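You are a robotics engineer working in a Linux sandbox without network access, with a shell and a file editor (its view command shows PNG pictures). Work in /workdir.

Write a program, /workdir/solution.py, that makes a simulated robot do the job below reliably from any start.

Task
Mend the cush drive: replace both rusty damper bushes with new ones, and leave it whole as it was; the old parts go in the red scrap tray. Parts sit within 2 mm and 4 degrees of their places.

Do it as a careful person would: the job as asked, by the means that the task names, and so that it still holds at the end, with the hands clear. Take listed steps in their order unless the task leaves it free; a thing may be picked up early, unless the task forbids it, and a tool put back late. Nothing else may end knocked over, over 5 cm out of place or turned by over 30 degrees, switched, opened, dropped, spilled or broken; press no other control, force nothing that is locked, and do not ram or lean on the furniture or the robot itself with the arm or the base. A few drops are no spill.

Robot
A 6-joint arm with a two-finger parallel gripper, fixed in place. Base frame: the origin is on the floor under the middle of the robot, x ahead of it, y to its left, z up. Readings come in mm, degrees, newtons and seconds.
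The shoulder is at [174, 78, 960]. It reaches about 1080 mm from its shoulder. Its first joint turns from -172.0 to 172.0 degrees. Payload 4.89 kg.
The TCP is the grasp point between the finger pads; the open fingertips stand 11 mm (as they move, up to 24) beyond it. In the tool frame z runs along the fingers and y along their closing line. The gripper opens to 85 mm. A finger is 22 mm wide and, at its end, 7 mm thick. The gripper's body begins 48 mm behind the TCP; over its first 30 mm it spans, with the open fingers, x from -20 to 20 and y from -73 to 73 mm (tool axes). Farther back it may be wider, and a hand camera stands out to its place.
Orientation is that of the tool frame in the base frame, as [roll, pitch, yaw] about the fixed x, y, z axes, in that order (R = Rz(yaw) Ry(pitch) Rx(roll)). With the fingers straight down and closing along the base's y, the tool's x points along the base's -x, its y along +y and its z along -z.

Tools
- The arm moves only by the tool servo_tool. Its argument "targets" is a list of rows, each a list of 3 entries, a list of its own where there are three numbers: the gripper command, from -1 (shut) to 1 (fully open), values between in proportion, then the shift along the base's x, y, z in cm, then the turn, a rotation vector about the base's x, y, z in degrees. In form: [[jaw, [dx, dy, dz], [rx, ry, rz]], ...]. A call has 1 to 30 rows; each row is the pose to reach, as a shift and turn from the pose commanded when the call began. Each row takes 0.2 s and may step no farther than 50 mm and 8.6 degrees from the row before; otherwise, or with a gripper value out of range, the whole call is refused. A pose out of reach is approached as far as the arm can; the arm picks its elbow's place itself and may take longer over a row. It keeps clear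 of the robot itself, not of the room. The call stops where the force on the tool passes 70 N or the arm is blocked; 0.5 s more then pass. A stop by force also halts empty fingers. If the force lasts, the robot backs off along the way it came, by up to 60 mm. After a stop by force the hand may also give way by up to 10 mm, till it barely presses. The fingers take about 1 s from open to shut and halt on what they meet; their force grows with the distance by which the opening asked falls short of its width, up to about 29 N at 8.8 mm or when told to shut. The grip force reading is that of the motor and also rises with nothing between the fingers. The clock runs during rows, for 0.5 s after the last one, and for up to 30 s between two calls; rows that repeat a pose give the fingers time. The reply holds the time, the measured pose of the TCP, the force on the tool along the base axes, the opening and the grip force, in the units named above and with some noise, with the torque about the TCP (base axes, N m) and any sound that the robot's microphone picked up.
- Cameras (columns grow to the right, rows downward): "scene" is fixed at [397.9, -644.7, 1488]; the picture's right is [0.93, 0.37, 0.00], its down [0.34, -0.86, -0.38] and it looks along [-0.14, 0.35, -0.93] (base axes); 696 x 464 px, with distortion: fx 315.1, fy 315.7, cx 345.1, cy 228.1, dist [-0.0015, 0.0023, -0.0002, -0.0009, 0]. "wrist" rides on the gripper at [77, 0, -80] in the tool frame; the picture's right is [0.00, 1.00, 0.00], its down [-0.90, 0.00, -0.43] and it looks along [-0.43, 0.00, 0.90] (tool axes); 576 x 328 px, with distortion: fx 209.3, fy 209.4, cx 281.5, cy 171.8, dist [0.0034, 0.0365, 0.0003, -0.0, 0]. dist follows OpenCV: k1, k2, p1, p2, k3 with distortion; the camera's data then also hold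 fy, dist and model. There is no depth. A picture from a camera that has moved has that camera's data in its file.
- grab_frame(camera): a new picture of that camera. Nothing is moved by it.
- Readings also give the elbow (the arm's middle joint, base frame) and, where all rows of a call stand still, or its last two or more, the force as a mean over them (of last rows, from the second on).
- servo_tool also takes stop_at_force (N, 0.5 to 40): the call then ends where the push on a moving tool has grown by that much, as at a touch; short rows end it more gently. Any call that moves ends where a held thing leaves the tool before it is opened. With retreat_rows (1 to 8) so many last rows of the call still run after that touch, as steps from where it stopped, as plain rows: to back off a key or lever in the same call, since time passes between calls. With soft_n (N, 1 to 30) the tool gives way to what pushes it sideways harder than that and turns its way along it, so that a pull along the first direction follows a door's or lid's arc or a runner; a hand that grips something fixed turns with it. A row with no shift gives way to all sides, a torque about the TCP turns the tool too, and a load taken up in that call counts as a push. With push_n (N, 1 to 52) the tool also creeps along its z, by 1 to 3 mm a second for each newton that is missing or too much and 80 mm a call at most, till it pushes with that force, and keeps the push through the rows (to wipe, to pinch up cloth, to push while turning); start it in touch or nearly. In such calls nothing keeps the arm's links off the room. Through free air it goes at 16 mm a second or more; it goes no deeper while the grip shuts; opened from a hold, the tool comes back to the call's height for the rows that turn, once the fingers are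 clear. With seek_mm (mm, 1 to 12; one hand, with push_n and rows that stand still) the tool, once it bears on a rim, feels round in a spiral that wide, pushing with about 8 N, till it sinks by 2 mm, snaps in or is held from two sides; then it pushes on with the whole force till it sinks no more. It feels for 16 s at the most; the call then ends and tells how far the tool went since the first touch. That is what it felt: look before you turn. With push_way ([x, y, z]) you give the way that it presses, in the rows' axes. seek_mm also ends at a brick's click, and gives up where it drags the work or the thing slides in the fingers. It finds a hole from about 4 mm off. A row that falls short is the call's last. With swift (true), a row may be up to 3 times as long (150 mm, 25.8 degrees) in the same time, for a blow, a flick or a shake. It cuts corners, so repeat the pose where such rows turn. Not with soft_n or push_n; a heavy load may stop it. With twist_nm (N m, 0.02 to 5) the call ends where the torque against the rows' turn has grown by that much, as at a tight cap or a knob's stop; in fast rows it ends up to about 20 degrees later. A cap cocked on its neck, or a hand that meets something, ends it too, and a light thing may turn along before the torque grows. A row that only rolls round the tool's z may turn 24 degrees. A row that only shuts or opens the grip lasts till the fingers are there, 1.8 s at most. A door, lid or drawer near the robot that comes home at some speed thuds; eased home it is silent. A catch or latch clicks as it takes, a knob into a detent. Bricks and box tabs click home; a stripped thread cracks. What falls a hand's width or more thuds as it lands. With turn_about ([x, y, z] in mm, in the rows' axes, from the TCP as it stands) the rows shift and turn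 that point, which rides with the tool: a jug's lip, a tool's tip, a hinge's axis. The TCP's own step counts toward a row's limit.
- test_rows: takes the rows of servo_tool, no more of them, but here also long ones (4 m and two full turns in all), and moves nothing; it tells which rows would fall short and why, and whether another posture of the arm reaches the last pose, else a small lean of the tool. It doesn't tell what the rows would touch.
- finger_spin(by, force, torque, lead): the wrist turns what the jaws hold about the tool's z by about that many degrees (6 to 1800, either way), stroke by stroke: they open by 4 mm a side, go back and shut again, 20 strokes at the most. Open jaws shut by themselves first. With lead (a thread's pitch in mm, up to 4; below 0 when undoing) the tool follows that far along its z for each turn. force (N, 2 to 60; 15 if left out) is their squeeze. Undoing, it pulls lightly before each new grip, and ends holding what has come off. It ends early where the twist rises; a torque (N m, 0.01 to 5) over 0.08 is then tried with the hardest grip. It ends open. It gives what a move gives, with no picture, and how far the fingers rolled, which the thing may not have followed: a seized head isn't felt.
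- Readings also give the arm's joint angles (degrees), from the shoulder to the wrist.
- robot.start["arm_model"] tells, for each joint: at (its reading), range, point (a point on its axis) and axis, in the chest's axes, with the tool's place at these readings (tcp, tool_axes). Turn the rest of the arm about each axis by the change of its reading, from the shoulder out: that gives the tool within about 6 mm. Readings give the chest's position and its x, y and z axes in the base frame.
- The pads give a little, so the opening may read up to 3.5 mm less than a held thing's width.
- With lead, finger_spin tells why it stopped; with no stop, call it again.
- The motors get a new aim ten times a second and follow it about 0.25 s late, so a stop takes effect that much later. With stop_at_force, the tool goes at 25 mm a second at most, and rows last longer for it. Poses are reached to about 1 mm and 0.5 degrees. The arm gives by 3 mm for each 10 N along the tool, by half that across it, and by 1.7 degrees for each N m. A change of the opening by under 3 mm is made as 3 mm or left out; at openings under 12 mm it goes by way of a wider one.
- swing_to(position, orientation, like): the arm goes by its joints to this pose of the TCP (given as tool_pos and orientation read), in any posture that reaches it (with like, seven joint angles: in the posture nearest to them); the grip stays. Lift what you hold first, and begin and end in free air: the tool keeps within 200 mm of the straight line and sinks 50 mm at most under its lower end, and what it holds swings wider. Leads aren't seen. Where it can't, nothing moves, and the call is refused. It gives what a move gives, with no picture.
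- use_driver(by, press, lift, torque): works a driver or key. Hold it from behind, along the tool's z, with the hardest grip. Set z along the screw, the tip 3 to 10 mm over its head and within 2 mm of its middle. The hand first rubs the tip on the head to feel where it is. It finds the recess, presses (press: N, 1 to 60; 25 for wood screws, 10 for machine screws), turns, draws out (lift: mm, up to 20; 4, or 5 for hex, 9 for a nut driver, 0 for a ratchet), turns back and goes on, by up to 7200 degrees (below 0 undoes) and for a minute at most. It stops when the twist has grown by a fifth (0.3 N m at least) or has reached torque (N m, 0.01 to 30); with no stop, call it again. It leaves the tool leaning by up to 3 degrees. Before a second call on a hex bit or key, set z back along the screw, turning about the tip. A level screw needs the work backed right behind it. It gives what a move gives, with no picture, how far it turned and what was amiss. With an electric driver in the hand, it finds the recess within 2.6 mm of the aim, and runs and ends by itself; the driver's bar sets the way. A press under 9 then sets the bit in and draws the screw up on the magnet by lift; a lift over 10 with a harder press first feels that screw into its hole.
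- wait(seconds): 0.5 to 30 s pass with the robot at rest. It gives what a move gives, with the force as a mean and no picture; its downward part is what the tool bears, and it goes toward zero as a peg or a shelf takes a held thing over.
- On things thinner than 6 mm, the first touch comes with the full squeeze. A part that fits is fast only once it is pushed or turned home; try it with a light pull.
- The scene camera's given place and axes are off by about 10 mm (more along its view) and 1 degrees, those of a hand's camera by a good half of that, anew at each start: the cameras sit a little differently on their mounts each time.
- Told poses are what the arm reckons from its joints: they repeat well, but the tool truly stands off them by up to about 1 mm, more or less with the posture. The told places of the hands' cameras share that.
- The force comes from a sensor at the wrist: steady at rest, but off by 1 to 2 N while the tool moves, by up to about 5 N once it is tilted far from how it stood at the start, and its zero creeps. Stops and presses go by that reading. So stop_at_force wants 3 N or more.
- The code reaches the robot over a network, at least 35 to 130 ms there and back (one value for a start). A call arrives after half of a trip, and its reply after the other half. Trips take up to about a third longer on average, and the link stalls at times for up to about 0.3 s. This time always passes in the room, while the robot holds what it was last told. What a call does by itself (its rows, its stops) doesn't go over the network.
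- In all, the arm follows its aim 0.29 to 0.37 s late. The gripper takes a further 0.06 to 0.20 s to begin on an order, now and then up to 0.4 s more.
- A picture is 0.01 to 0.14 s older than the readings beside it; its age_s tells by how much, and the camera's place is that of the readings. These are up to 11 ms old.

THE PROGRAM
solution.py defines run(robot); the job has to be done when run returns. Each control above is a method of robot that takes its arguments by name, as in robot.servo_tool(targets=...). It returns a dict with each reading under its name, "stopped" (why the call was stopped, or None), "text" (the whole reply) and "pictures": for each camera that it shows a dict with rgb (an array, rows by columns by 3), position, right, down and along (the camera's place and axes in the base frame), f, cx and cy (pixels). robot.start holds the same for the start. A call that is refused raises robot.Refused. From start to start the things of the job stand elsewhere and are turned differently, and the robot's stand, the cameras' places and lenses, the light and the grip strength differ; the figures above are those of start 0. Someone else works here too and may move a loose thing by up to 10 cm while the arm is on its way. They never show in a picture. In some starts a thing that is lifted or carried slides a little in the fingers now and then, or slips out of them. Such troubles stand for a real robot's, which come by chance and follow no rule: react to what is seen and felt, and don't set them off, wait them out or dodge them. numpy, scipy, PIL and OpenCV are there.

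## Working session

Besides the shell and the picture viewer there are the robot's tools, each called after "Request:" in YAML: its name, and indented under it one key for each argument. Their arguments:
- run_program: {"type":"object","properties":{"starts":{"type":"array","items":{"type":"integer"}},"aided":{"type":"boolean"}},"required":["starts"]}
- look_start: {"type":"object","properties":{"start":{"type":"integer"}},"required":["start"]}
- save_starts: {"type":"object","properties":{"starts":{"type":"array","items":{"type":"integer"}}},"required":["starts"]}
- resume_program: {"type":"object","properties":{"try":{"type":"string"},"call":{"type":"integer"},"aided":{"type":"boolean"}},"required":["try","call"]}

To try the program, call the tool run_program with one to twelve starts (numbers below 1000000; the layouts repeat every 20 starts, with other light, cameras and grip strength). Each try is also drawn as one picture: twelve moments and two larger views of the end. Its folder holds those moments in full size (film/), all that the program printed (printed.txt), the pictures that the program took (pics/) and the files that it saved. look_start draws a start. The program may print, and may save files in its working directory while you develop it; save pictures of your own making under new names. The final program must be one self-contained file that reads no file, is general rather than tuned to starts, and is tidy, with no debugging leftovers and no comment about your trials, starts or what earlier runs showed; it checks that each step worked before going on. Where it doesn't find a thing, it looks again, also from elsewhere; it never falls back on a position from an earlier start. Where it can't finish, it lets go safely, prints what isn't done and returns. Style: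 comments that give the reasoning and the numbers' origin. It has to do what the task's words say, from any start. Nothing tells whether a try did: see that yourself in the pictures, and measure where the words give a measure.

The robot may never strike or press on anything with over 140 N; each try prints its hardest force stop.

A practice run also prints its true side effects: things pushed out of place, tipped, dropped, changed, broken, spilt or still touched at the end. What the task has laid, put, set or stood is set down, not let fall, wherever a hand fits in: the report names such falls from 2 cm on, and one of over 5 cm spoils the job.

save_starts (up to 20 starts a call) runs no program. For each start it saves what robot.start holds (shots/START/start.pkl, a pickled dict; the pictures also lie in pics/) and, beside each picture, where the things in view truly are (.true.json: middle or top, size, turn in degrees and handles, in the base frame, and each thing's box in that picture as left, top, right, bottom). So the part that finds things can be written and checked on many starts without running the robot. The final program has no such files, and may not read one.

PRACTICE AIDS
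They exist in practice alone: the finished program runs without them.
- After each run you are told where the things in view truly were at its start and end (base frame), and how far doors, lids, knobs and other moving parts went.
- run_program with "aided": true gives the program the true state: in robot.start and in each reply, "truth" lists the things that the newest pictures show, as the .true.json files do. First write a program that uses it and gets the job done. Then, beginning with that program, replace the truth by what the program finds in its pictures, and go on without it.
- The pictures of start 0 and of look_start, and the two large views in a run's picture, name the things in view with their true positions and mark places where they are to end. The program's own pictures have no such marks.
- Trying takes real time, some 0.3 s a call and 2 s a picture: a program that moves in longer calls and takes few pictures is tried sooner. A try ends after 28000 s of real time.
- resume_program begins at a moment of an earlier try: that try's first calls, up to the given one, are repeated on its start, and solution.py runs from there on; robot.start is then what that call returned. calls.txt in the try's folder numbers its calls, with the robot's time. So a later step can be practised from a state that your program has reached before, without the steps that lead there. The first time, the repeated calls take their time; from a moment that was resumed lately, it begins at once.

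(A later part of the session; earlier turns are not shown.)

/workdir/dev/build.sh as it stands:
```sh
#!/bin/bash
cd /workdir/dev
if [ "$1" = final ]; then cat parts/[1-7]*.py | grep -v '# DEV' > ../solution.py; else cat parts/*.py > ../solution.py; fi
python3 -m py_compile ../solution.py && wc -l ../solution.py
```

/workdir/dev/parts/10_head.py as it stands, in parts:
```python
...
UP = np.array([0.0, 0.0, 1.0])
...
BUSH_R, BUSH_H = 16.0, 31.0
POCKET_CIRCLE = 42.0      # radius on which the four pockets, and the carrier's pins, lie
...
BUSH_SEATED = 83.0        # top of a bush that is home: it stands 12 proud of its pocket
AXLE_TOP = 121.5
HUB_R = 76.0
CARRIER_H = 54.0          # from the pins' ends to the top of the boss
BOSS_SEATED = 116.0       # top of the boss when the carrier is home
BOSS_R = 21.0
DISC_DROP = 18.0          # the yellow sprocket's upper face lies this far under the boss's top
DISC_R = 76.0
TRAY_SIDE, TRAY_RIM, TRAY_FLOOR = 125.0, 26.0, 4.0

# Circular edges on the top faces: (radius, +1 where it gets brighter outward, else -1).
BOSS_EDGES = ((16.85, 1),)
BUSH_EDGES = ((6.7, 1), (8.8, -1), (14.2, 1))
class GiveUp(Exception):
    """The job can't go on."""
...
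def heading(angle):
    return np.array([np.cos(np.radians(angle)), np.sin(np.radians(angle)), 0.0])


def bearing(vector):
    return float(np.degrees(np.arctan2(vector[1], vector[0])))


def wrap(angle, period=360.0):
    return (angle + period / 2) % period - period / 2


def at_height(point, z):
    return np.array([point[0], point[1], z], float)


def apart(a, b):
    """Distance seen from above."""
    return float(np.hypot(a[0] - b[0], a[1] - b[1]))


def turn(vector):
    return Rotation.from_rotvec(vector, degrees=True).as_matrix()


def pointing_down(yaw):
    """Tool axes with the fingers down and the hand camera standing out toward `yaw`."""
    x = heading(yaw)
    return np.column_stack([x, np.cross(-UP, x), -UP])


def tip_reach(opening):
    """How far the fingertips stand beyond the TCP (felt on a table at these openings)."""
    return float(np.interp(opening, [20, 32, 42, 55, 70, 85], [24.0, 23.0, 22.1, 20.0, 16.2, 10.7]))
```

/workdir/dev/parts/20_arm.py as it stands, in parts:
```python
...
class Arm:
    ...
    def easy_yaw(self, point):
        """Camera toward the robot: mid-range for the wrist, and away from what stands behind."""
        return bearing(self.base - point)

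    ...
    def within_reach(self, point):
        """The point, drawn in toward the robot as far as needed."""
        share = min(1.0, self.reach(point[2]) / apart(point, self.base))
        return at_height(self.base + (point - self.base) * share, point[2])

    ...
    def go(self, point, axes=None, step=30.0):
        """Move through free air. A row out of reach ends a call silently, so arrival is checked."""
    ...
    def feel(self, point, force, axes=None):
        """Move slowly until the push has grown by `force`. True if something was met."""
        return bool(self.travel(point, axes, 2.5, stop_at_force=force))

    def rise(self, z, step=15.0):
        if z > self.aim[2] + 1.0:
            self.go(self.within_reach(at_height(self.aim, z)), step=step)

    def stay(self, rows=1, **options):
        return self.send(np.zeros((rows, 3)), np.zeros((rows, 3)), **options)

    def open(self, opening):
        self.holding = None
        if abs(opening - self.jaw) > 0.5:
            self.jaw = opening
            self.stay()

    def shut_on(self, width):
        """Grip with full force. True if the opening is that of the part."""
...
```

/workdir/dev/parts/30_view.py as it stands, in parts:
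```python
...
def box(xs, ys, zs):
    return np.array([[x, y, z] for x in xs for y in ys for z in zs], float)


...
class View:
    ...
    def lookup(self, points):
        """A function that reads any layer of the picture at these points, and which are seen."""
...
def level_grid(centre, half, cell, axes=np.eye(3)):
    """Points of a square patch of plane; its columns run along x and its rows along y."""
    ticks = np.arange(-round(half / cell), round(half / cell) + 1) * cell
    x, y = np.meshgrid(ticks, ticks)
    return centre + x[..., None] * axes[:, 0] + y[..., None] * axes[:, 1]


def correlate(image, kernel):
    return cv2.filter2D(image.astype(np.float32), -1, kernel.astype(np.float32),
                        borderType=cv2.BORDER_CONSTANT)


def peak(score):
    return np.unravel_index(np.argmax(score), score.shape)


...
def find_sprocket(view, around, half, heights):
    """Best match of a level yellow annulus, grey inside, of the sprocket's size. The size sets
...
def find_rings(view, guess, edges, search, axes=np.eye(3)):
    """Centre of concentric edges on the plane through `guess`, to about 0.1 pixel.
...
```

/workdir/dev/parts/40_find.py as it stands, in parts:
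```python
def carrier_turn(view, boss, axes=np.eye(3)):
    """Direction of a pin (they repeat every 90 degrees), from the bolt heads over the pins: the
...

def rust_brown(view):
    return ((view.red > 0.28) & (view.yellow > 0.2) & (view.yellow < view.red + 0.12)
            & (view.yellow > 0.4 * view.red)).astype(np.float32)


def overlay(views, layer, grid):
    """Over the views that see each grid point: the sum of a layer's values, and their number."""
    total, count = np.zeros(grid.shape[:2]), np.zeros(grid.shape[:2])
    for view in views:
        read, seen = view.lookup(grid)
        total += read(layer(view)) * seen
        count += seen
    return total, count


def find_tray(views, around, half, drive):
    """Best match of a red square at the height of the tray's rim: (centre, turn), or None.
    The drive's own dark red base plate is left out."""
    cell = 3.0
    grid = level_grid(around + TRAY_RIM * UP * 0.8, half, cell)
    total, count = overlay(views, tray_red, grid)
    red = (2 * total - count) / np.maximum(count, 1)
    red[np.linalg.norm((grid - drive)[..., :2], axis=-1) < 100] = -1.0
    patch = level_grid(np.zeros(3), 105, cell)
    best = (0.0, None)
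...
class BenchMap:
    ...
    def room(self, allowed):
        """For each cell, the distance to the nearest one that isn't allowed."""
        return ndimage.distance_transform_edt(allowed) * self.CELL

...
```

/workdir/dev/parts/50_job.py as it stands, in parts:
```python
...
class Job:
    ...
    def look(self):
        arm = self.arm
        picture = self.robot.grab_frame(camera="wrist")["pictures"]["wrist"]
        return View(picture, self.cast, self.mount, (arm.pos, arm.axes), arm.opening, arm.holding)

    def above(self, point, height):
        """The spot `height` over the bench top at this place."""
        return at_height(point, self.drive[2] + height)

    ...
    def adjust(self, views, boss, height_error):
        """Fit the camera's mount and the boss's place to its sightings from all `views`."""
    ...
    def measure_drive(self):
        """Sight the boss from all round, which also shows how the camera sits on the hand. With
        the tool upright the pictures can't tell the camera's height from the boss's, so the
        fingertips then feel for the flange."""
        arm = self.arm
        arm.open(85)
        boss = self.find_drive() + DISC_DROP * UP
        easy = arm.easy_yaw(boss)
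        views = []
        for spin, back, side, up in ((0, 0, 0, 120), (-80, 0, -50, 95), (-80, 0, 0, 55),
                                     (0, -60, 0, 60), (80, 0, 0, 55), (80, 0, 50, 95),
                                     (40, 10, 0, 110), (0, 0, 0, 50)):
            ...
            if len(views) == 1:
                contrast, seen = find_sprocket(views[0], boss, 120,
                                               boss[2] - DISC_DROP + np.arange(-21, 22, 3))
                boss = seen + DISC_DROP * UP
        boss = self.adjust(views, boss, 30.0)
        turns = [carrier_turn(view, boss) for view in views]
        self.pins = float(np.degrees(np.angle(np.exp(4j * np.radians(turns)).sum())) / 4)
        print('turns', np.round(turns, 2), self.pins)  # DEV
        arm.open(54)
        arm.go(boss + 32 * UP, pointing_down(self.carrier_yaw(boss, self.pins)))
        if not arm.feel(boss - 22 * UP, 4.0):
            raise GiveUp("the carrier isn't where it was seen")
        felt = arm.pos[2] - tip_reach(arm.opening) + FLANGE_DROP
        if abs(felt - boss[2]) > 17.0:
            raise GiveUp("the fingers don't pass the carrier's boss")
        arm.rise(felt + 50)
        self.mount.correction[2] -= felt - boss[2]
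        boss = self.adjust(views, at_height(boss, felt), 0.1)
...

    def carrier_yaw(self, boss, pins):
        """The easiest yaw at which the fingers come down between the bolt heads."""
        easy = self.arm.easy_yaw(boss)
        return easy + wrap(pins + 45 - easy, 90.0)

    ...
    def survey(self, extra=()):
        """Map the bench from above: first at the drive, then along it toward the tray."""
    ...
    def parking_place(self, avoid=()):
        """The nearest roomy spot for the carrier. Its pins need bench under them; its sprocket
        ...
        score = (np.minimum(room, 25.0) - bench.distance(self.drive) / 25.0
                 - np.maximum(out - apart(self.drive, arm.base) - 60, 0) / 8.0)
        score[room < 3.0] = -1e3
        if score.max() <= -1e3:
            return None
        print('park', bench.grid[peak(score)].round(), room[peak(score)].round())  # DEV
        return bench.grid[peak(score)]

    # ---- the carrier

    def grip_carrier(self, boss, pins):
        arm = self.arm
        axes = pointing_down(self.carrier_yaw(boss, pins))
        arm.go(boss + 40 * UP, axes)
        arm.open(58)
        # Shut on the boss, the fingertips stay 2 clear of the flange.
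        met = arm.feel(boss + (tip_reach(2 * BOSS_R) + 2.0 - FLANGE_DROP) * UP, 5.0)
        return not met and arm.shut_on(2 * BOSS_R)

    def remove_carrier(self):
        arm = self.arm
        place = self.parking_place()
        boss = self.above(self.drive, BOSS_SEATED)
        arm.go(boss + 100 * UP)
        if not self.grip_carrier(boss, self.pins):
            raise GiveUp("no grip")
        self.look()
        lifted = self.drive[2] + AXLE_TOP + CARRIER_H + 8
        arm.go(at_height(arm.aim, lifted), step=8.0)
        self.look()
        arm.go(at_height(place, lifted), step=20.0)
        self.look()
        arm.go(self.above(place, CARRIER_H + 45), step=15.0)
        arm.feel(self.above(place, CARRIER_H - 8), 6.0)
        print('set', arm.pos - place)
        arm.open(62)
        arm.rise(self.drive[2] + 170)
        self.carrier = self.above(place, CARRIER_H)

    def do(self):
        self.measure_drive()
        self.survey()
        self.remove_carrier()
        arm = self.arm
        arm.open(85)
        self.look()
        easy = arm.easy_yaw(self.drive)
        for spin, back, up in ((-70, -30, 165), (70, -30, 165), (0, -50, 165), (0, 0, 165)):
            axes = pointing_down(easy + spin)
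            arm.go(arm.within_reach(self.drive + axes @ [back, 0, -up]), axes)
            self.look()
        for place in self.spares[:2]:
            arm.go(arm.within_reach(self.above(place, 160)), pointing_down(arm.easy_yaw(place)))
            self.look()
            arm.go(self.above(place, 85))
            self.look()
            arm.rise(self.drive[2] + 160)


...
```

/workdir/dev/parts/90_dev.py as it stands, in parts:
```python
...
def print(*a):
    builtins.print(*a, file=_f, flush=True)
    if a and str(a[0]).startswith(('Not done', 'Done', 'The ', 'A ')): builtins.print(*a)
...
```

```bash
cd /workdir && python3 - <<'E'
p='dev/parts/40_find.py'; s=open(p).read()
old=s[s.index("def rust_brown"):s.index("def overlay")]
new='''def rust_brown(view):
    """Rust has red 0.25 and yellow 0.2; steel and rubber have neither, wood is the yellower."""
    return ((view.red > 0.14) & (view.red < 0.5) & (view.yellow > 0.11)
            & (view.yellow < view.red + 0.03) & (view.yellow > 0.5 * view.red)).astype(np.float32)


def rusty_share(view, top):
    """How much of a bush's top face at this place is rust."""
    spokes = np.array([heading(a) for a in range(0, 360, 10)])
    read, seen = view.lookup(top + spokes[:, None] * np.arange(9.0, 14.1)[:, None])
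    return float((read(rust_brown(view)) * seen).sum() / max(seen.sum(), 1))


def find_rust(views, around, half):
    """The most rust-coloured bush-sized spot on the level of `around`: (share of rust, place)."""
    cell = 2.0
    grid = level_grid(around, half, cell)
    total, count = overlay(views, rust_brown, grid)
    disc = np.linalg.norm(level_grid(np.zeros(3), BUSH_R, cell), axis=-1) <= BUSH_R
    score = correlate(total / np.maximum(count, 1), disc / disc.sum())
    return float(score.max()), grid[peak(score)]


'''
s=s.replace(old,new); open(p,'w').write(s)

p='dev/parts/50_job.py'; s=open(p).read()
s=s.replace("fingertips then feel for the flange.","fingertips then feel for the sprocket.")
old=s[s.index("        arm.open(54)\n"):s.index("    def carrier_yaw")]
new='''        felt = self.feel_carrier(boss, self.pins, 25.0)
        if felt is None:
            raise GiveUp("the carrier isn't where it was seen")
        self.mount.correction[2] -= felt - boss[2]
        boss = self.adjust(views, at_height(boss, felt), 0.1)
        self.drive = boss - BOSS_SEATED * UP

    def feel_carrier(self, boss, pins, doubt):
        """The height of the boss's top, from a touch on the sprocket on both sides of it."""
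        arm = self.arm
        arm.open(55)
        touch = boss + (tip_reach(55) - DISC_DROP) * UP
        arm.go(touch + (doubt + 12) * UP, pointing_down(self.carrier_yaw(boss, pins)))
        met = arm.feel(touch - doubt * UP, 4.0)
        felt = arm.pos[2] - tip_reach(arm.opening) + DISC_DROP
        arm.rise(arm.aim[2] + 45)
        return felt if met else None

'''
s=s.replace(old,new)
old=s[s.index("    # ---- the carrier\n"):]
new='''    # ---- the carrier

    def cross_to(self, point, axes, height=CROSSING):
        """Up, across and down to a hover over `point`."""
        arm = self.arm
        z = self.drive[2] + height
        arm.rise(z)
        arm.go(arm.within_reach(at_height(point, z)), axes)

    def grip_carrier(self, boss, pins):
        arm = self.arm
        axes = pointing_down(self.carrier_yaw(boss, pins))
        self.cross_to(boss, axes)
        arm.open(55)
        arm.go(boss + 32 * UP)
        # The tips stay 2 over the sprocket; as they shut they reach on into its recess.
        met = arm.feel(boss + (tip_reach(55) + 2.0 - DISC_DROP) * UP, 5.0)
        if not met and arm.shut_on(2 * BOSS_R):
            return True
        arm.open(60)
        return False

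    def remove_carrier(self):
        arm = self.arm
        place = self.parking_place()
        if place is None:
            raise GiveUp("there is no room for the carrier")
        boss = self.above(self.drive, BOSS_SEATED)
        if not self.grip_carrier(boss, self.pins):
            raise GiveUp("no grip")
        self.look()
        grip = arm.aim[2] - boss[2]
        lifted = self.drive[2] + AXLE_TOP + CARRIER_H + 8 + grip
        arm.go(at_height(arm.aim, lifted), step=8.0)
        self.look()
        arm.go(at_height(place, lifted), step=20.0)
        self.look()
        arm.go(self.above(place, CARRIER_H + grip + 45), step=15.0)
        arm.feel(self.above(place, CARRIER_H + grip - 8), 6.0)
        print('set', arm.pos - self.above(place, CARRIER_H + grip))
        arm.open(60)
        arm.rise(self.drive[2] + CROSSING)
        self.carrier = self.above(place, CARRIER_H)

    def find_carrier(self):
        arm = self.arm
        boss = self.carrier
        axes = pointing_down(arm.easy_yaw(boss))
        self.cross_to(boss, axes, 200)
        arm.open(85)
        view = self.look()
        contrast, seen = find_sprocket(view, boss, 220, [boss[2] - DISC_DROP])
        if contrast < 0.25:
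            raise GiveUp("carrier lost")
        boss = at_height(seen, boss[2])
        self.cross_to(boss - 20 * axes[:, 0], axes)
        arm.go(arm.within_reach(at_height(arm.aim, boss[2] + 75)))
        view = self.look()
        ring = find_rings(view, boss, BOSS_EDGES, 15)
        if not ring:
            raise GiveUp("carrier's ring lost")
        return ring[0], self.pins + wrap(carrier_turn(view, ring[0]) - self.pins, 90.0)

    def refit_carrier(self):
        arm = self.arm
        boss, pins = self.find_carrier()
        print('carrier', boss, pins)
        if not self.grip_carrier(boss, pins):
            raise GiveUp("no grip")
        self.look()
        grip = arm.aim[2] - boss[2]
        lifted = self.drive[2] + AXLE_TOP + CARRIER_H + 8 + grip
        arm.go(at_height(arm.aim, lifted), step=8.0)
        self.look()
        arm.go(at_height(self.drive, lifted), turn((self.pins - pins) * UP) @ arm.aim_axes, 20.0)
        self.look()
        seat = self.above(self.drive, BOSS_SEATED + grip)
        arm.feel(seat - 4 * UP, 15.0)
        print('seat', arm.pos - seat)
        self.look()
        arm.open(55)
        felt = self.feel_carrier(seat - grip * UP, self.pins, 3.0)
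        print('felt', felt - seat[2] + grip)
        arm.rise(self.drive[2] + 220)
        self.look()

    # ---- the bushes

    def pocket(self, index):
        """The top of a bush that is home in this pocket."""
        return self.above(self.drive + POCKET_CIRCLE * heading(self.pins + 90 * index), BUSH_SEATED)

    def pocket_axes(self, index):
        """The fingers close along the pockets' circle, where the axle leaves them room."""
        easy = self.arm.easy_yaw(self.drive)
        return pointing_down(easy + wrap(self.pins + 90 * index - easy, 180.0))

    def inspect(self):
        """What each pocket holds. The camera stands right over the axle, which then hides none."""
        arm = self.arm
        axes = pointing_down(arm.easy_yaw(self.drive))
        self.cross_to(self.drive - 50 * axes[:, 0], axes)
        arm.open(85)
        view = self.look()
        states = []
        for index in range(4):
            top = self.pocket(index)
            print('  rust', round(rusty_share(view, top), 2))  # DEV
            if rusty_share(view, top) > 0.4:
                states.append("rusty")
            else:
                states.append("sound" if find_rings(view, top, BUSH_EDGES, 3.0) else "empty")
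        print(states)  # DEV
        return states

    def grip_bush(self, top, axes, opening):
        arm = self.arm
        self.cross_to(top, axes)
        arm.open(opening)
        arm.go(top + 36 * UP)
        met = arm.feel(top + (tip_reach(2 * BUSH_R) - BUSH_GRIP) * UP, 5.0)
        if not met and arm.shut_on(2 * BUSH_R):
            return True
        arm.open(opening)
        return False

    def scrap(self, index):
        arm = self.arm
        if not self.grip_bush(self.pocket(index), self.pocket_axes(index), 44):
            raise GiveUp("no grip")
        self.look()
        arm.go(self.above(arm.aim, CROSSING), step=10.0)
        self.look()
        centre = self.tray[0]
        axes = pointing_down(arm.easy_yaw(centre))
        self.cross_to(centre - 20 * axes[:, 0], axes)
        view = self.look()
        tray = find_tray([view], centre, 200, self.drive)
        if tray is None:
            raise GiveUp("tray lost")
        self.tray, centre = tray, tray[0]
        share, rust = find_rust([view], self.above(centre, TRAY_FLOOR + 20), 70)
        print('tray', tray, share, rust)
        away = bearing(centre - rust) if share > 0.35 else arm.easy_yaw(centre) + 180
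        easy = arm.easy_yaw(centre)
        spot = centre + 24 * heading(away)
        self.cross_to(spot, pointing_down(easy + wrap(away - easy, 180.0)))
        down = self.above(spot, TRAY_FLOOR + BUSH_H + tip_reach(2 * BUSH_R) - BUSH_GRIP)
        arm.go(down + 45 * UP)
        arm.feel(down - 6 * UP, 4.0)
        print('down', arm.pos - down)
        arm.open(44)
        arm.rise(self.drive[2] + CROSSING)

    def bench_yaw(self, place):
        """The yaw nearest the easy one that keeps the hand clear of the known things."""
        easy = self.arm.easy_yaw(place)
        # Posts as (place, radius, height); the tray counts as a ring of posts along its rim.
        posts = [(self.drive, HUB_R + 4, BUSH_SEATED), (self.drive, 8.0, AXLE_TOP)]
        posts += [(other, BUSH_R, BUSH_H) for other in self.spares if apart(other, place) > 25]
        if self.carrier is not None:
            posts += [(self.carrier, DISC_R, CARRIER_H - DISC_DROP), (self.carrier, BOSS_R, CARRIER_H)]
        centre, angle = self.tray
        for side in range(0, 360, 90):
            posts += [(centre + TRAY_SIDE / 2 * heading(angle + side) + t * heading(angle + side + 90),
                       3.0, TRAY_RIM) for t in range(-60, 61, 15)]
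        # The hand's outline, heights from the bench: tips, knuckles, body and camera.
        hand = np.vstack([box((-11, 11), (-33, 33), (18,)), box((-14, 14), (-45, 45), (50,)),
                          box((-20, 20), (-73, 73), (80,)), box((60, 100), (-25, 25), (100,))])

        def merit(yaw):
            points = place + hand[:, :1] * heading(yaw) + hand[:, 1:2] * heading(yaw + 90)
            gap = min(max(apart(point, at) - radius, z - height)
                      for point, z in zip(points, hand[:, 2]) for at, radius, height in posts)
            return min(gap, 15.0) - abs(yaw - easy) / 30

        return max(easy + np.arange(-120, 121, 15), key=merit)

    def take_spare(self):
        arm = self.arm
        while self.spares:
            top = self.above(self.spares[0], BUSH_H)
            axes = pointing_down(self.bench_yaw(top))
            self.cross_to(top, axes)
            arm.open(85)
            ring = find_rings(self.look(), top, BUSH_EDGES, 25)
            if ring:
                arm.go(arm.within_reach(ring[0] + 60 * UP))
                ring = find_rings(self.look(), ring[0], BUSH_EDGES, 8)
            self.spares.pop(0)
            if ring:
                top = ring[0]
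                print('spare', ring)
                arm.open(48)
                arm.go(top + 36 * UP)
                met = arm.feel(top + (tip_reach(2 * BUSH_R) - BUSH_GRIP) * UP, 5.0)
                if not met and arm.shut_on(2 * BUSH_R):
                    return
                arm.open(48)
        raise GiveUp("no spare")

    def fit(self, index):
        arm = self.arm
        self.take_spare()
        self.look()
        top = self.pocket(index)
        arm.rise(self.drive[2] + CROSSING, 10.0)
        self.look()
        self.cross_to(top, self.pocket_axes(index))
        seat = top + (tip_reach(2 * BUSH_R) - BUSH_GRIP) * UP
        arm.go(seat + 40 * UP)
        self.look()
        arm.feel(seat - 4 * UP, 15.0)
        print('seat', arm.pos - seat)
        arm.open(44)
        arm.rise(self.drive[2] + CROSSING)

    def do(self):
        self.measure_drive()
        self.survey()
        self.remove_carrier()
        for _ in range(8):
            states = self.inspect()
            if "rusty" in states:
                self.scrap(states.index("rusty"))
            elif "empty" in states:
                self.fit(states.index("empty"))
            else:
                break
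        self.refit_carrier()
        print("Done")


def run(robot):
    job = Job(robot)
    try:
        job.do()
    except (GiveUp, Slipped) as why:
        print("Not done:", repr(why))
        job.arm.open(85); job.arm.stay(5); job.look(); job.arm.rise(job.drive[2] + 250); job.look()  # DEV


'''
s=s.replace(old,new); open(p,'w').write(s)
p='dev/parts/10_head.py'; s=open(p).read()
s=s.replace('''# Circular edges''','''BUSH_GRIP = 10.7          # of the 12 that a seated bush stands proud
# TCP height for crossing the bench: a held bush, 43 under the TCP, clears the axle by 10.
CROSSING = AXLE_TOP + 53.0

# Circular edges''')
open(p,'w').write(s)
E
dev/build.sh
```

```text
991 ../solution.py
```

Request:
run_program:
  starts: [10,13,16,2]
  aided: true

```text
start 10: the program ran to its end; ended at 234 s after 150 calls; force stops 0; side effects: none; picture: runs/009_start10/film.png
truly, at the start (base frame, mm): damper bush middle [633.0, 623.0, 755.0], turned 49.0 degrees; damper bush middle [337.0, 666.0, 755.0], turned 132.0 degrees; sprocket carrier middle [265.0, 774.0, 829.0], turned -45.0 degrees; cush scrap top [444.0, 576.0, 744.0], turned -126.0 degrees
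truly, at the end (base frame, mm): sprocket carrier middle [265.0, 774.0, 829.0], turned -45.0 degrees; rusty damper bush middle [458.0, 596.0, 759.0], turned 11.0 degrees; rusty damper bush middle [432.0, 556.0, 759.0], turned 12.0 degrees; cush scrap top [444.0, 576.0, 744.0], turned -126.0 degrees; steel plate middle [71.0, 874.0, 750.0], turned -24.0 degrees; pressure plate middle [172.0, 976.0, 760.0], turned -35.0 degrees; red scrap tray middle [444.0, 576.0, 753.0], turned -126.0 degrees; plate rest middle [72.0, 974.0, 744.0], turned -45.0 degrees; cush drive leaflet middle [562.0, 924.0, 873.0], turned -36.0 degrees; steel plate middle [-28.0, 973.0, 750.0], turned -38.0 degrees; steel plate middle [73.0, 1075.0, 750.0], turned -10.0 degrees
Done

start 13: the program ran to its end; ended at 226 s after 150 calls; force stops 0; side effects: none; picture: runs/009_start13/film.png
truly, at the start (base frame, mm): damper bush middle [875.0, 37.0, 755.0], turned -146.0 degrees; damper bush middle [896.0, -166.0, 755.0], turned -34.0 degrees; damper bush middle [705.0, 180.0, 807.0], turned -90.0 degrees; sprocket carrier middle [735.0, 210.0, 829.0], turned -90.0 degrees; cush scrap top [742.0, -86.0, 744.0], turned -21.0 degrees
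truly, at the end (base frame, mm): sprocket carrier middle [735.0, 210.0, 829.0], turned -90.0 degrees; rusty damper bush middle [720.0, -84.0, 759.0], turned -53.0 degrees; rusty damper bush middle [768.0, -90.0, 759.0], turned -52.0 degrees; cush scrap top [742.0, -86.0, 744.0], turned -21.0 degrees; steel plate middle [668.0, 418.0, 750.0], turned -69.0 degrees; pressure plate middle [812.0, 418.0, 760.0], turned -80.0 degrees; plate rest middle [740.0, 488.0, 744.0], turned -90.0 degrees; red scrap tray middle [742.0, -86.0, 753.0], turned -21.0 degrees; cush drive leaflet middle [1070.0, 31.0, 873.0], turned -81.0 degrees; steel plate middle [668.0, 558.0, 750.0], turned -83.0 degrees; steel plate middle [812.0, 558.0, 750.0], turned -55.0 degrees
Done

start 16: the program ran to its end; ended at 259 s after 155 calls; force stops 0; side effects: none; picture: runs/009_start16/film.png
truly, at the start (base frame, mm): damper bush middle [236.0, -777.0, 755.0], turned -12.0 degrees; damper bush middle [242.0, -637.0, 755.0], turned 70.0 degrees; damper bush middle [381.0, -655.0, 807.0], turned -180.0 degrees; sprocket carrier middle [410.0, -685.0, 829.0], turned -180.0 degrees; rusty damper bush middle [381.0, -715.0, 807.0], turned -180.0 degrees; cush scrap top [55.0, -665.0, 744.0], turned -180.0 degrees; red scrap tray middle [55.0, -665.0, 753.0], turned -180.0 degrees; fuse holder middle [-467.0, -668.0, 747.0], turned -180.0 degrees
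truly, at the end (base frame, mm): sprocket carrier middle [410.0, -685.0, 829.0], turned -180.0 degrees; rusty damper bush middle [56.0, -638.0, 759.0], turned -135.0 degrees; rusty damper bush middle [56.0, -685.0, 759.0], turned -135.0 degrees; cush scrap top [55.0, -665.0, 744.0], turned -180.0 degrees; steel plate middle [618.0, -618.0, 750.0], turned -159.0 degrees; pressure plate middle [618.0, -762.0, 760.0], turned -170.0 degrees; cush drive leaflet middle [314.0, -955.0, 873.0], turned -176.0 degrees; plate rest middle [688.0, -690.0, 744.0], turned -180.0 degrees; steel plate middle [758.0, -618.0, 750.0], turned -173.0 degrees; steel plate middle [758.0, -762.0, 750.0], turned -145.0 degrees; red scrap tray middle [55.0, -665.0, 753.0], turned -180.0 degrees
Done

start 2: the program ran to its end; ended at 232 s after 150 calls; force stops 0; side effects: none; picture: runs/009_start2/film.png
truly, at the start (base frame, mm): damper bush middle [664.0, 405.0, 755.0], turned 117.0 degrees; damper bush middle [425.0, 568.0, 755.0], turned 94.0 degrees; sprocket carrier middle [301.0, 527.0, 829.0], turned -45.0 degrees; cush scrap top [491.0, 354.0, 744.0], turned 168.0 degrees; steel plate middle [106.0, 626.0, 750.0], turned -24.0 degrees; pressure plate middle [208.0, 728.0, 760.0], turned -35.0 degrees; plate rest middle [107.0, 727.0, 744.0], turned -45.0 degrees; steel plate middle [7.0, 725.0, 750.0], turned -38.0 degrees
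truly, at the end (base frame, mm): sprocket carrier middle [301.0, 527.0, 829.0], turned -45.0 degrees; rusty damper bush middle [511.0, 365.0, 759.0], turned -6.0 degrees; rusty damper bush middle [474.0, 335.0, 759.0], turned -6.0 degrees; cush scrap top [491.0, 354.0, 744.0], turned 168.0 degrees; pressure plate middle [208.0, 728.0, 760.0], turned -35.0 degrees; steel plate middle [106.0, 626.0, 750.0], turned -24.0 degrees; red scrap tray middle [491.0, 354.0, 753.0], turned 168.0 degrees; plate rest middle [107.0, 727.0, 744.0], turned -45.0 degrees; cush drive leaflet middle [641.0, 671.0, 873.0], turned -49.0 degrees; steel plate middle [7.0, 725.0, 750.0], turned -38.0 degrees; steel plate middle [109.0, 827.0, 750.0], turned -10.0 degrees
Done
```

```bash
cd /workdir && ls runs/009_start10; cat runs/009_start10/printed.txt | head; grep -v '^ [0-9]' runs/009_start10/dev.txt | cut -c1-200 | tail -70
```

```text
calls.txt
dev.txt
film
film.png
log.pkl
pics
printed.txt
solution.py
Done
[view 17 scrap call 55]
[view 18 scrap call 57]
[view 19 scrap call 59]
tray (array([444.99403227, 576.63699885, 740.35294743]), np.float64(54.0)) 0.02763126604259014 [388.99403227 536.63699885 764.35294743]
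down [ 0.17473454 -0.19390798  0.44705257]
   q [('tray', 0.75)]
[view 20 inspect call 67]
  rust 0.0
  rust 0.0
  rust 1.0
  rust 0.0
['empty', 'sound', 'rusty', 'sound']
   q [(0.25, 0.53, [-0.77, -0.24, 0.93]), (0.76, 1.0, [-0.07, 0.25, -0.04]), (0.77, 0.96, [0.57, 0.09, 0.08])]
[view 21 scrap call 73]
[view 22 scrap call 75]
[view 23 scrap call 77]
tray (array([444.99403227, 576.63699885, 740.35294743]), np.float64(54.0)) 0.792145848274231 [458.99403227 598.63699885 764.35294743]
down [ 0.39097954  0.41087685 -0.15294743]
   q [('tray', 0.68)]
[view 24 inspect call 85]
  rust 0.0
  rust 0.0
  rust 0.0
  rust 0.0
['empty', 'sound', 'empty', 'sound']
   q [(0.24, 0.57, [-0.09, -0.88, 0.96]), (0.77, 0.95, [-0.14, 0.22, 0.02]), (0.23, 0.34, [-0.15, 0.22, 0.53]), (0.78, 0.95, [0.44, 0.05, 0.1])]
[view 25 take_spare call 87]
   q [(0.72, 0.99, [-0.37, 0.39, -0.36])]
[view 26 take_spare call 89]
spare (array([633.16926953, 623.4375708 , 771.35294743]), np.float64(0.9927699521663047))
   q [(0.76, 0.94, [-0.3, 0.15, -0.06])]
[view 27 fit call 94]
[view 28 fit call 96]
[view 29 fit call 99]
seat [0.10609992 0.15762546 0.34705257]
[view 30 inspect call 105]
  rust 0.0
  rust 0.0
  rust 0.0
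  rust 0.0
['sound', 'sound', 'empty', 'sound']
   q [(0.8, 0.93, [-0.25, 0.09, -0.04]), (0.78, 0.93, [-0.12, 0.22, -0.04]), (0.24, 0.33, [-0.03, 0.23, 0.54]), (0.78, 0.96, [0.52, 0.06, 0.06])]
[view 31 take_spare call 107]
   q [(0.71, 0.97, [-0.46, 0.39, -0.27])]
[view 32 take_spare call 109]
spare (array([337.3947334 , 665.99934745, 771.35294743]), np.float64(1.0104314625511663))
   q [(0.77, 0.93, [0.1, 0.21, 0.0])]
[view 33 fit call 114]
[view 34 fit call 116]
[view 35 fit call 119]
seat [ 0.00583554  0.46837684 -0.15294743]
[view 36 inspect call 125]
  rust 0.0
  rust 0.0
  rust 0.0
  rust 0.0
['sound', 'sound', 'sound', 'sound']
   q [(0.8, 0.95, [-0.2, 0.14, 0.09]), (0.77, 0.96, [-0.1, 0.26, -0.01]), (0.71, 1.0, [0.44, 0.18, -0.02]), (0.79, 0.97, [0.5, 0.06, 0.12])]
[view 37 find_carrier call 128]
[view 38 find_carrier call 131]
carrier [472.05939369 756.87317137 794.35294743] 0.11647287071397297
   q [(0.84, 1.0, [-0.04])]
[view 39 refit_carrier call 138]
[view 40 refit_carrier call 140]
[view 41 refit_carrier call 142]
seat [-0.09403227  0.26300115 -0.02235794]
[view 42 refit_carrier call 144]
felt 0.12438590618864964
[view 43 refit_carrier call 150]
Done
```

View /workdir/runs/009_start10/film.png

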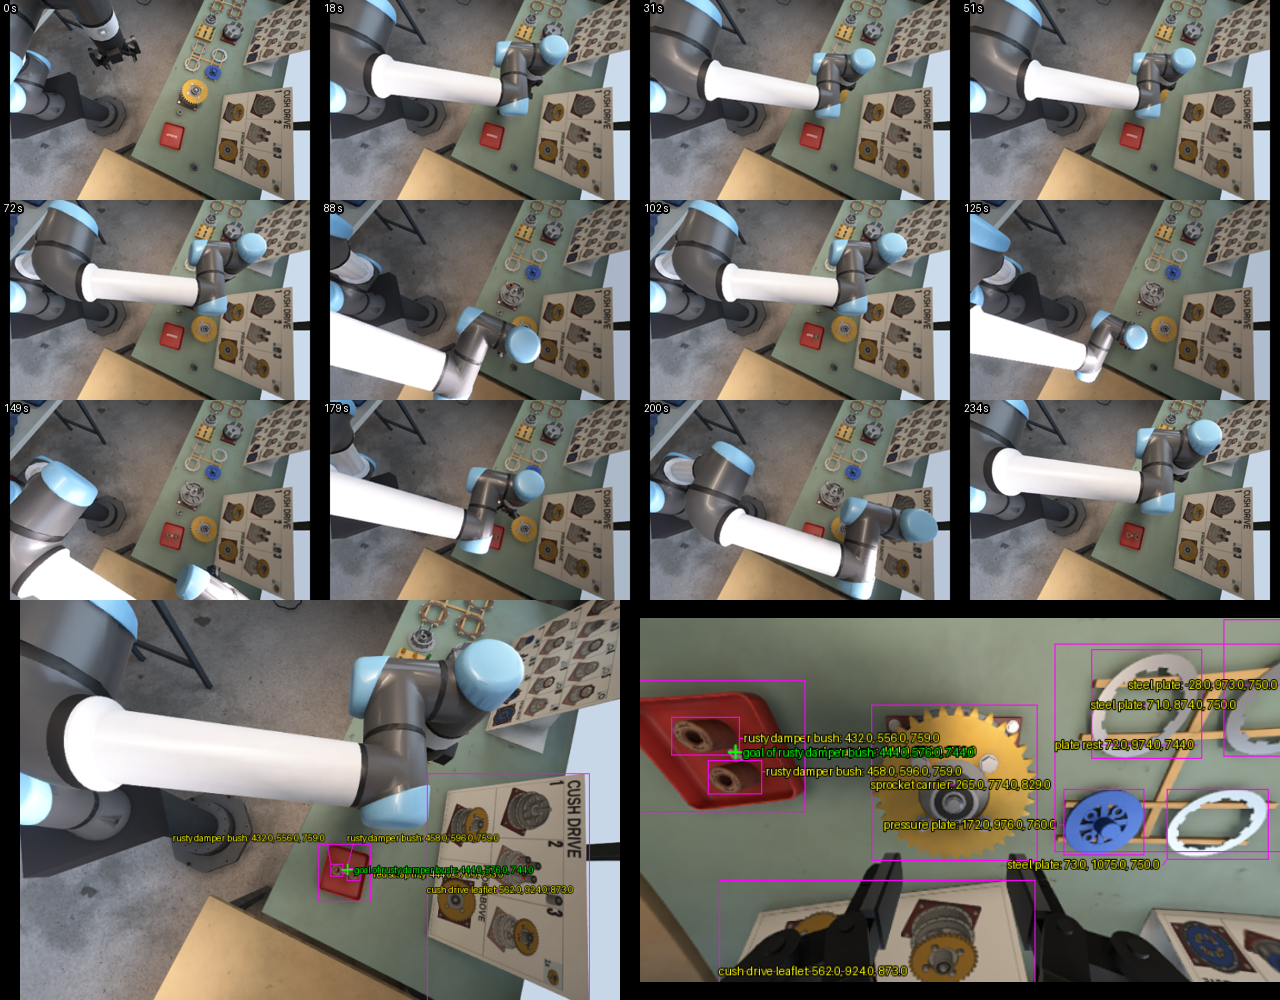

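Request:
run_program:
  starts: [0,1,3,4,5,6,7,8]
  aided: true

```text
start 0: the program ran to its end; ended at 46 s after 35 calls; force stops 0; side effects: none; picture: runs/010_start0/film.png
truly, at the start (base frame, mm): damper bush middle [167.0, -772.0, 755.0], turned 7.0 degrees; damper bush middle [90.0, -671.0, 755.0], turned -130.0 degrees; sprocket carrier middle [310.0, -685.0, 829.0], turned -180.0 degrees; cush scrap top [-20.0, -795.0, 744.0], turned -19.0 degrees
truly, at the end (base frame, mm): damper bush middle [167.0, -772.0, 755.0], turned 7.0 degrees; damper bush middle [90.0, -671.0, 755.0], turned -130.0 degrees; damper bush middle [281.0, -655.0, 807.0], turned -180.0 degrees; sprocket carrier middle [310.0, -685.0, 829.0], turned -180.0 degrees; rusty damper bush middle [281.0, -715.0, 807.0], turned -180.0 degrees; cush scrap top [-20.0, -795.0, 744.0], turned -19.0 degrees; red scrap tray middle [-20.0, -795.0, 753.0], turned -19.0 degrees; cush drive leaflet middle [157.0, -1021.0, 873.0], turned 175.0 degrees
Not done: GiveUp('there is no room for the carrier')

start 1: the program ran to its end; ended at 235 s after 151 calls; force stops 0; side effects: none; picture: runs/010_start1/film.png
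truly, at the start (base frame, mm): damper bush middle [684.0, 86.0, 755.0], turned 179.0 degrees; damper bush middle [550.0, -45.0, 755.0], turned -29.0 degrees; damper bush middle [505.0, 280.0, 807.0], turned -90.0 degrees; sprocket carrier middle [535.0, 310.0, 829.0], turned -90.0 degrees; cush scrap top [539.0, 129.0, 744.0], turned 63.0 degrees; red scrap tray middle [539.0, 129.0, 753.0], turned 63.0 degrees
truly, at the end (base frame, mm): sprocket carrier middle [535.0, 310.0, 829.0], turned -90.0 degrees; rusty damper bush middle [562.0, 136.0, 759.0], turned -30.0 degrees; rusty damper bush middle [515.0, 123.0, 759.0], turned -28.0 degrees; cush scrap top [539.0, 129.0, 744.0], turned 63.0 degrees; red scrap tray middle [539.0, 129.0, 753.0], turned 63.0 degrees; pressure plate middle [612.0, 518.0, 760.0], turned -80.0 degrees; steel plate middle [468.0, 518.0, 750.0], turned -69.0 degrees; cush drive leaflet middle [844.0, 205.0, 873.0], turned -87.0 degrees; plate rest middle [540.0, 588.0, 744.0], turned -90.0 degrees; steel plate middle [468.0, 658.0, 750.0], turned -83.0 degrees; steel plate middle [612.0, 658.0, 750.0], turned -55.0 degrees
Done

start 3: the program ran to its end; ended at 244 s after 150 calls; force stops 0; side effects: none; picture: runs/010_start3/film.png
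truly, at the start (base frame, mm): damper bush middle [705.0, 85.0, 755.0], turned -52.0 degrees; damper bush middle [545.0, 41.0, 755.0], turned 102.0 degrees; damper bush middle [555.0, 180.0, 807.0], turned -90.0 degrees; sprocket carrier middle [585.0, 210.0, 829.0], turned -90.0 degrees; cush scrap top [669.0, -156.0, 744.0], turned -112.0 degrees; red scrap tray middle [669.0, -156.0, 753.0], turned -112.0 degrees
truly, at the end (base frame, mm): sprocket carrier middle [585.0, 209.0, 829.0], turned -89.0 degrees; rusty damper bush middle [643.0, -151.0, 759.0], turned -58.0 degrees; rusty damper bush middle [689.0, -162.0, 759.0], turned -59.0 degrees; cush scrap top [669.0, -156.0, 744.0], turned -112.0 degrees; pressure plate middle [662.0, 418.0, 760.0], turned -80.0 degrees; steel plate middle [518.0, 418.0, 750.0], turned -69.0 degrees; plate rest middle [590.0, 488.0, 744.0], turned -90.0 degrees; cush drive leaflet middle [898.0, 33.0, 873.0], turned -96.0 degrees; steel plate middle [518.0, 558.0, 750.0], turned -83.0 degrees; steel plate middle [662.0, 558.0, 750.0], turned -55.0 degrees; red scrap tray middle [669.0, -156.0, 753.0], turned -112.0 degrees
Done

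start 4: the program ran to its end; ended at 180 s after 122 calls; force stops 0; side effects: none; picture: runs/010_start4/film.png
truly, at the start (base frame, mm): damper bush middle [822.0, 99.0, 755.0], turned -138.0 degrees; damper bush middle [795.0, -2.0, 755.0], turned 49.0 degrees; sprocket carrier middle [685.0, 210.0, 829.0], turned -90.0 degrees; cush scrap top [651.0, -49.0, 744.0], turned 147.0 degrees; red scrap tray middle [651.0, -49.0, 753.0], turned 147.0 degrees
truly, at the end (base frame, mm): damper bush middle [715.0, 180.0, 807.0], turned 170.0 degrees; damper bush middle [715.0, 239.0, 807.0], turned -90.0 degrees; damper bush middle [774.0, 79.0, 755.0], turned 50.0 degrees; damper bush middle [655.0, 180.0, 807.0], turned -90.0 degrees; sprocket carrier middle [790.0, -150.0, 767.0], turned -90.0 degrees; rusty damper bush middle [676.0, -53.0, 759.0], turned -50.0 degrees; rusty damper bush middle [628.0, -50.0, 759.0], turned -49.0 degrees; cush scrap top [651.0, -49.0, 744.0], turned 147.0 degrees; steel plate middle [762.0, 558.0, 750.0], turned -55.0 degrees; pressure plate middle [762.0, 418.0, 760.0], turned -80.0 degrees; plate rest middle [690.0, 488.0, 744.0], turned -90.0 degrees; steel plate middle [618.0, 558.0, 750.0], turned -83.0 degrees; steel plate middle [618.0, 418.0, 750.0], turned -69.0 degrees; clutch lifter middle [615.0, 688.0, 755.0], turned -90.0 degrees; parts board middle [615.0, 688.0, 749.0], turned -90.0 degrees; clutch leaflet middle [1024.0, 760.0, 873.0], turned -90.0 degrees
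Not done: GiveUp('no spare')

start 5: the program ran to its end; ended at 240 s after 150 calls; force stops 0; side effects: none; picture: runs/010_start5/film.png
truly, at the start (base frame, mm): damper bush middle [362.0, 664.0, 755.0], turned -18.0 degrees; damper bush middle [440.0, 559.0, 755.0], turned 132.0 degrees; sprocket carrier middle [230.0, 668.0, 829.0], turned -45.0 degrees; cush scrap top [288.0, 498.0, 744.0], turned -84.0 degrees
truly, at the end (base frame, mm): sprocket carrier middle [230.0, 668.0, 829.0], turned -45.0 degrees; rusty damper bush middle [297.0, 519.0, 759.0], turned 20.0 degrees; rusty damper bush middle [275.0, 479.0, 759.0], turned 17.0 degrees; cush scrap top [288.0, 498.0, 744.0], turned -84.0 degrees; red scrap tray middle [288.0, 498.0, 753.0], turned -84.0 degrees; pressure plate middle [137.0, 870.0, 760.0], turned -35.0 degrees; steel plate middle [35.0, 768.0, 750.0], turned -24.0 degrees; plate rest middle [37.0, 868.0, 744.0], turned -45.0 degrees; cush drive leaflet middle [542.0, 785.0, 873.0], turned -59.0 degrees; steel plate middle [-64.0, 867.0, 750.0], turned -38.0 degrees; steel plate middle [38.0, 969.0, 750.0], turned -10.0 degrees
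Done

start 6: the program ran to its end; ended at 242 s after 150 calls; force stops 0; side effects: none; picture: runs/010_start6/film.png
truly, at the start (base frame, mm): damper bush middle [283.0, 500.0, 755.0], turned -175.0 degrees; damper bush middle [639.0, 526.0, 755.0], turned 54.0 degrees; damper bush middle [194.0, 591.0, 807.0], turned -45.0 degrees; sprocket carrier middle [195.0, 633.0, 829.0], turned -45.0 degrees; cush scrap top [471.0, 424.0, 744.0], turned -46.0 degrees; red scrap tray middle [471.0, 424.0, 753.0], turned -46.0 degrees
truly, at the end (base frame, mm): sprocket carrier middle [194.0, 633.0, 829.0], turned -45.0 degrees; rusty damper bush middle [484.0, 441.0, 759.0], turned 1.0 degrees; rusty damper bush middle [456.0, 404.0, 759.0], turned 6.0 degrees; cush scrap top [471.0, 424.0, 744.0], turned -46.0 degrees; pressure plate middle [102.0, 834.0, 760.0], turned -35.0 degrees; steel plate middle [0.0, 733.0, 750.0], turned -24.0 degrees; cush drive leaflet middle [465.0, 796.0, 873.0], turned -34.0 degrees; plate rest middle [1.0, 833.0, 744.0], turned -45.0 degrees; red scrap tray middle [471.0, 424.0, 753.0], turned -46.0 degrees; steel plate middle [-99.0, 832.0, 750.0], turned -38.0 degrees; steel plate middle [3.0, 933.0, 750.0], turned -10.0 degrees
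Done

start 7: the program ran to its end; ended at 204 s after 126 calls; force stops 0; side effects: none; picture: runs/010_start7/film.png
truly, at the start (base frame, mm): damper bush middle [818.0, 59.0, 755.0], turned 95.0 degrees; damper bush middle [648.0, 160.0, 755.0], turned 66.0 degrees; damper bush middle [705.0, 280.0, 807.0], turned -90.0 degrees; sprocket carrier middle [735.0, 310.0, 829.0], turned -90.0 degrees; cush scrap top [768.0, -58.0, 744.0], turned -92.0 degrees; red scrap tray middle [768.0, -58.0, 753.0], turned -92.0 degrees
truly, at the end (base frame, mm): damper bush middle [881.0, 106.0, 755.0], turned 93.0 degrees; damper bush middle [765.0, 339.0, 807.0], turned -90.0 degrees; damper bush middle [706.0, 340.0, 807.0], turned 21.0 degrees; damper bush middle [705.0, 280.0, 807.0], turned -90.0 degrees; sprocket carrier middle [756.0, 151.0, 767.0], turned -90.0 degrees; steel plate middle [668.0, 518.0, 750.0], turned -69.0 degrees; plate rest middle [740.0, 588.0, 744.0], turned -90.0 degrees; steel plate middle [668.0, 658.0, 750.0], turned -83.0 degrees; pressure plate middle [812.0, 518.0, 760.0], turned -80.0 degrees; steel plate middle [812.0, 658.0, 750.0], turned -55.0 degrees; parts board middle [665.0, 788.0, 749.0], turned -90.0 degrees
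Not done: GiveUp('no spare')

start 8: the program ran to its end; ended at 48 s after 39 calls; force stops 0; side effects: none; picture: runs/010_start8/film.png
truly, at the start (base frame, mm): damper bush middle [346.0, -611.0, 755.0], turned 117.0 degrees; damper bush middle [238.0, -565.0, 755.0], turned 154.0 degrees; sprocket carrier middle [510.0, -585.0, 829.0], turned -180.0 degrees; cush scrap top [130.0, -600.0, 744.0], turned -1.0 degrees; cush drive leaflet middle [385.0, -859.0, 873.0], turned -175.0 degrees
truly, at the end (base frame, mm): damper bush middle [346.0, -611.0, 755.0], turned 117.0 degrees; damper bush middle [238.0, -565.0, 755.0], turned 154.0 degrees; sprocket carrier middle [510.0, -585.0, 829.0], turned -180.0 degrees; rusty damper bush middle [481.0, -615.0, 807.0], turned -180.0 degrees; cush scrap top [130.0, -600.0, 744.0], turned -1.0 degrees; cush drive leaflet middle [385.0, -859.0, 873.0], turned -175.0 degrees; red scrap tray middle [130.0, -600.0, 753.0], turned -1.0 degrees
Not done: GiveUp("the scrap tray wasn't found")
```

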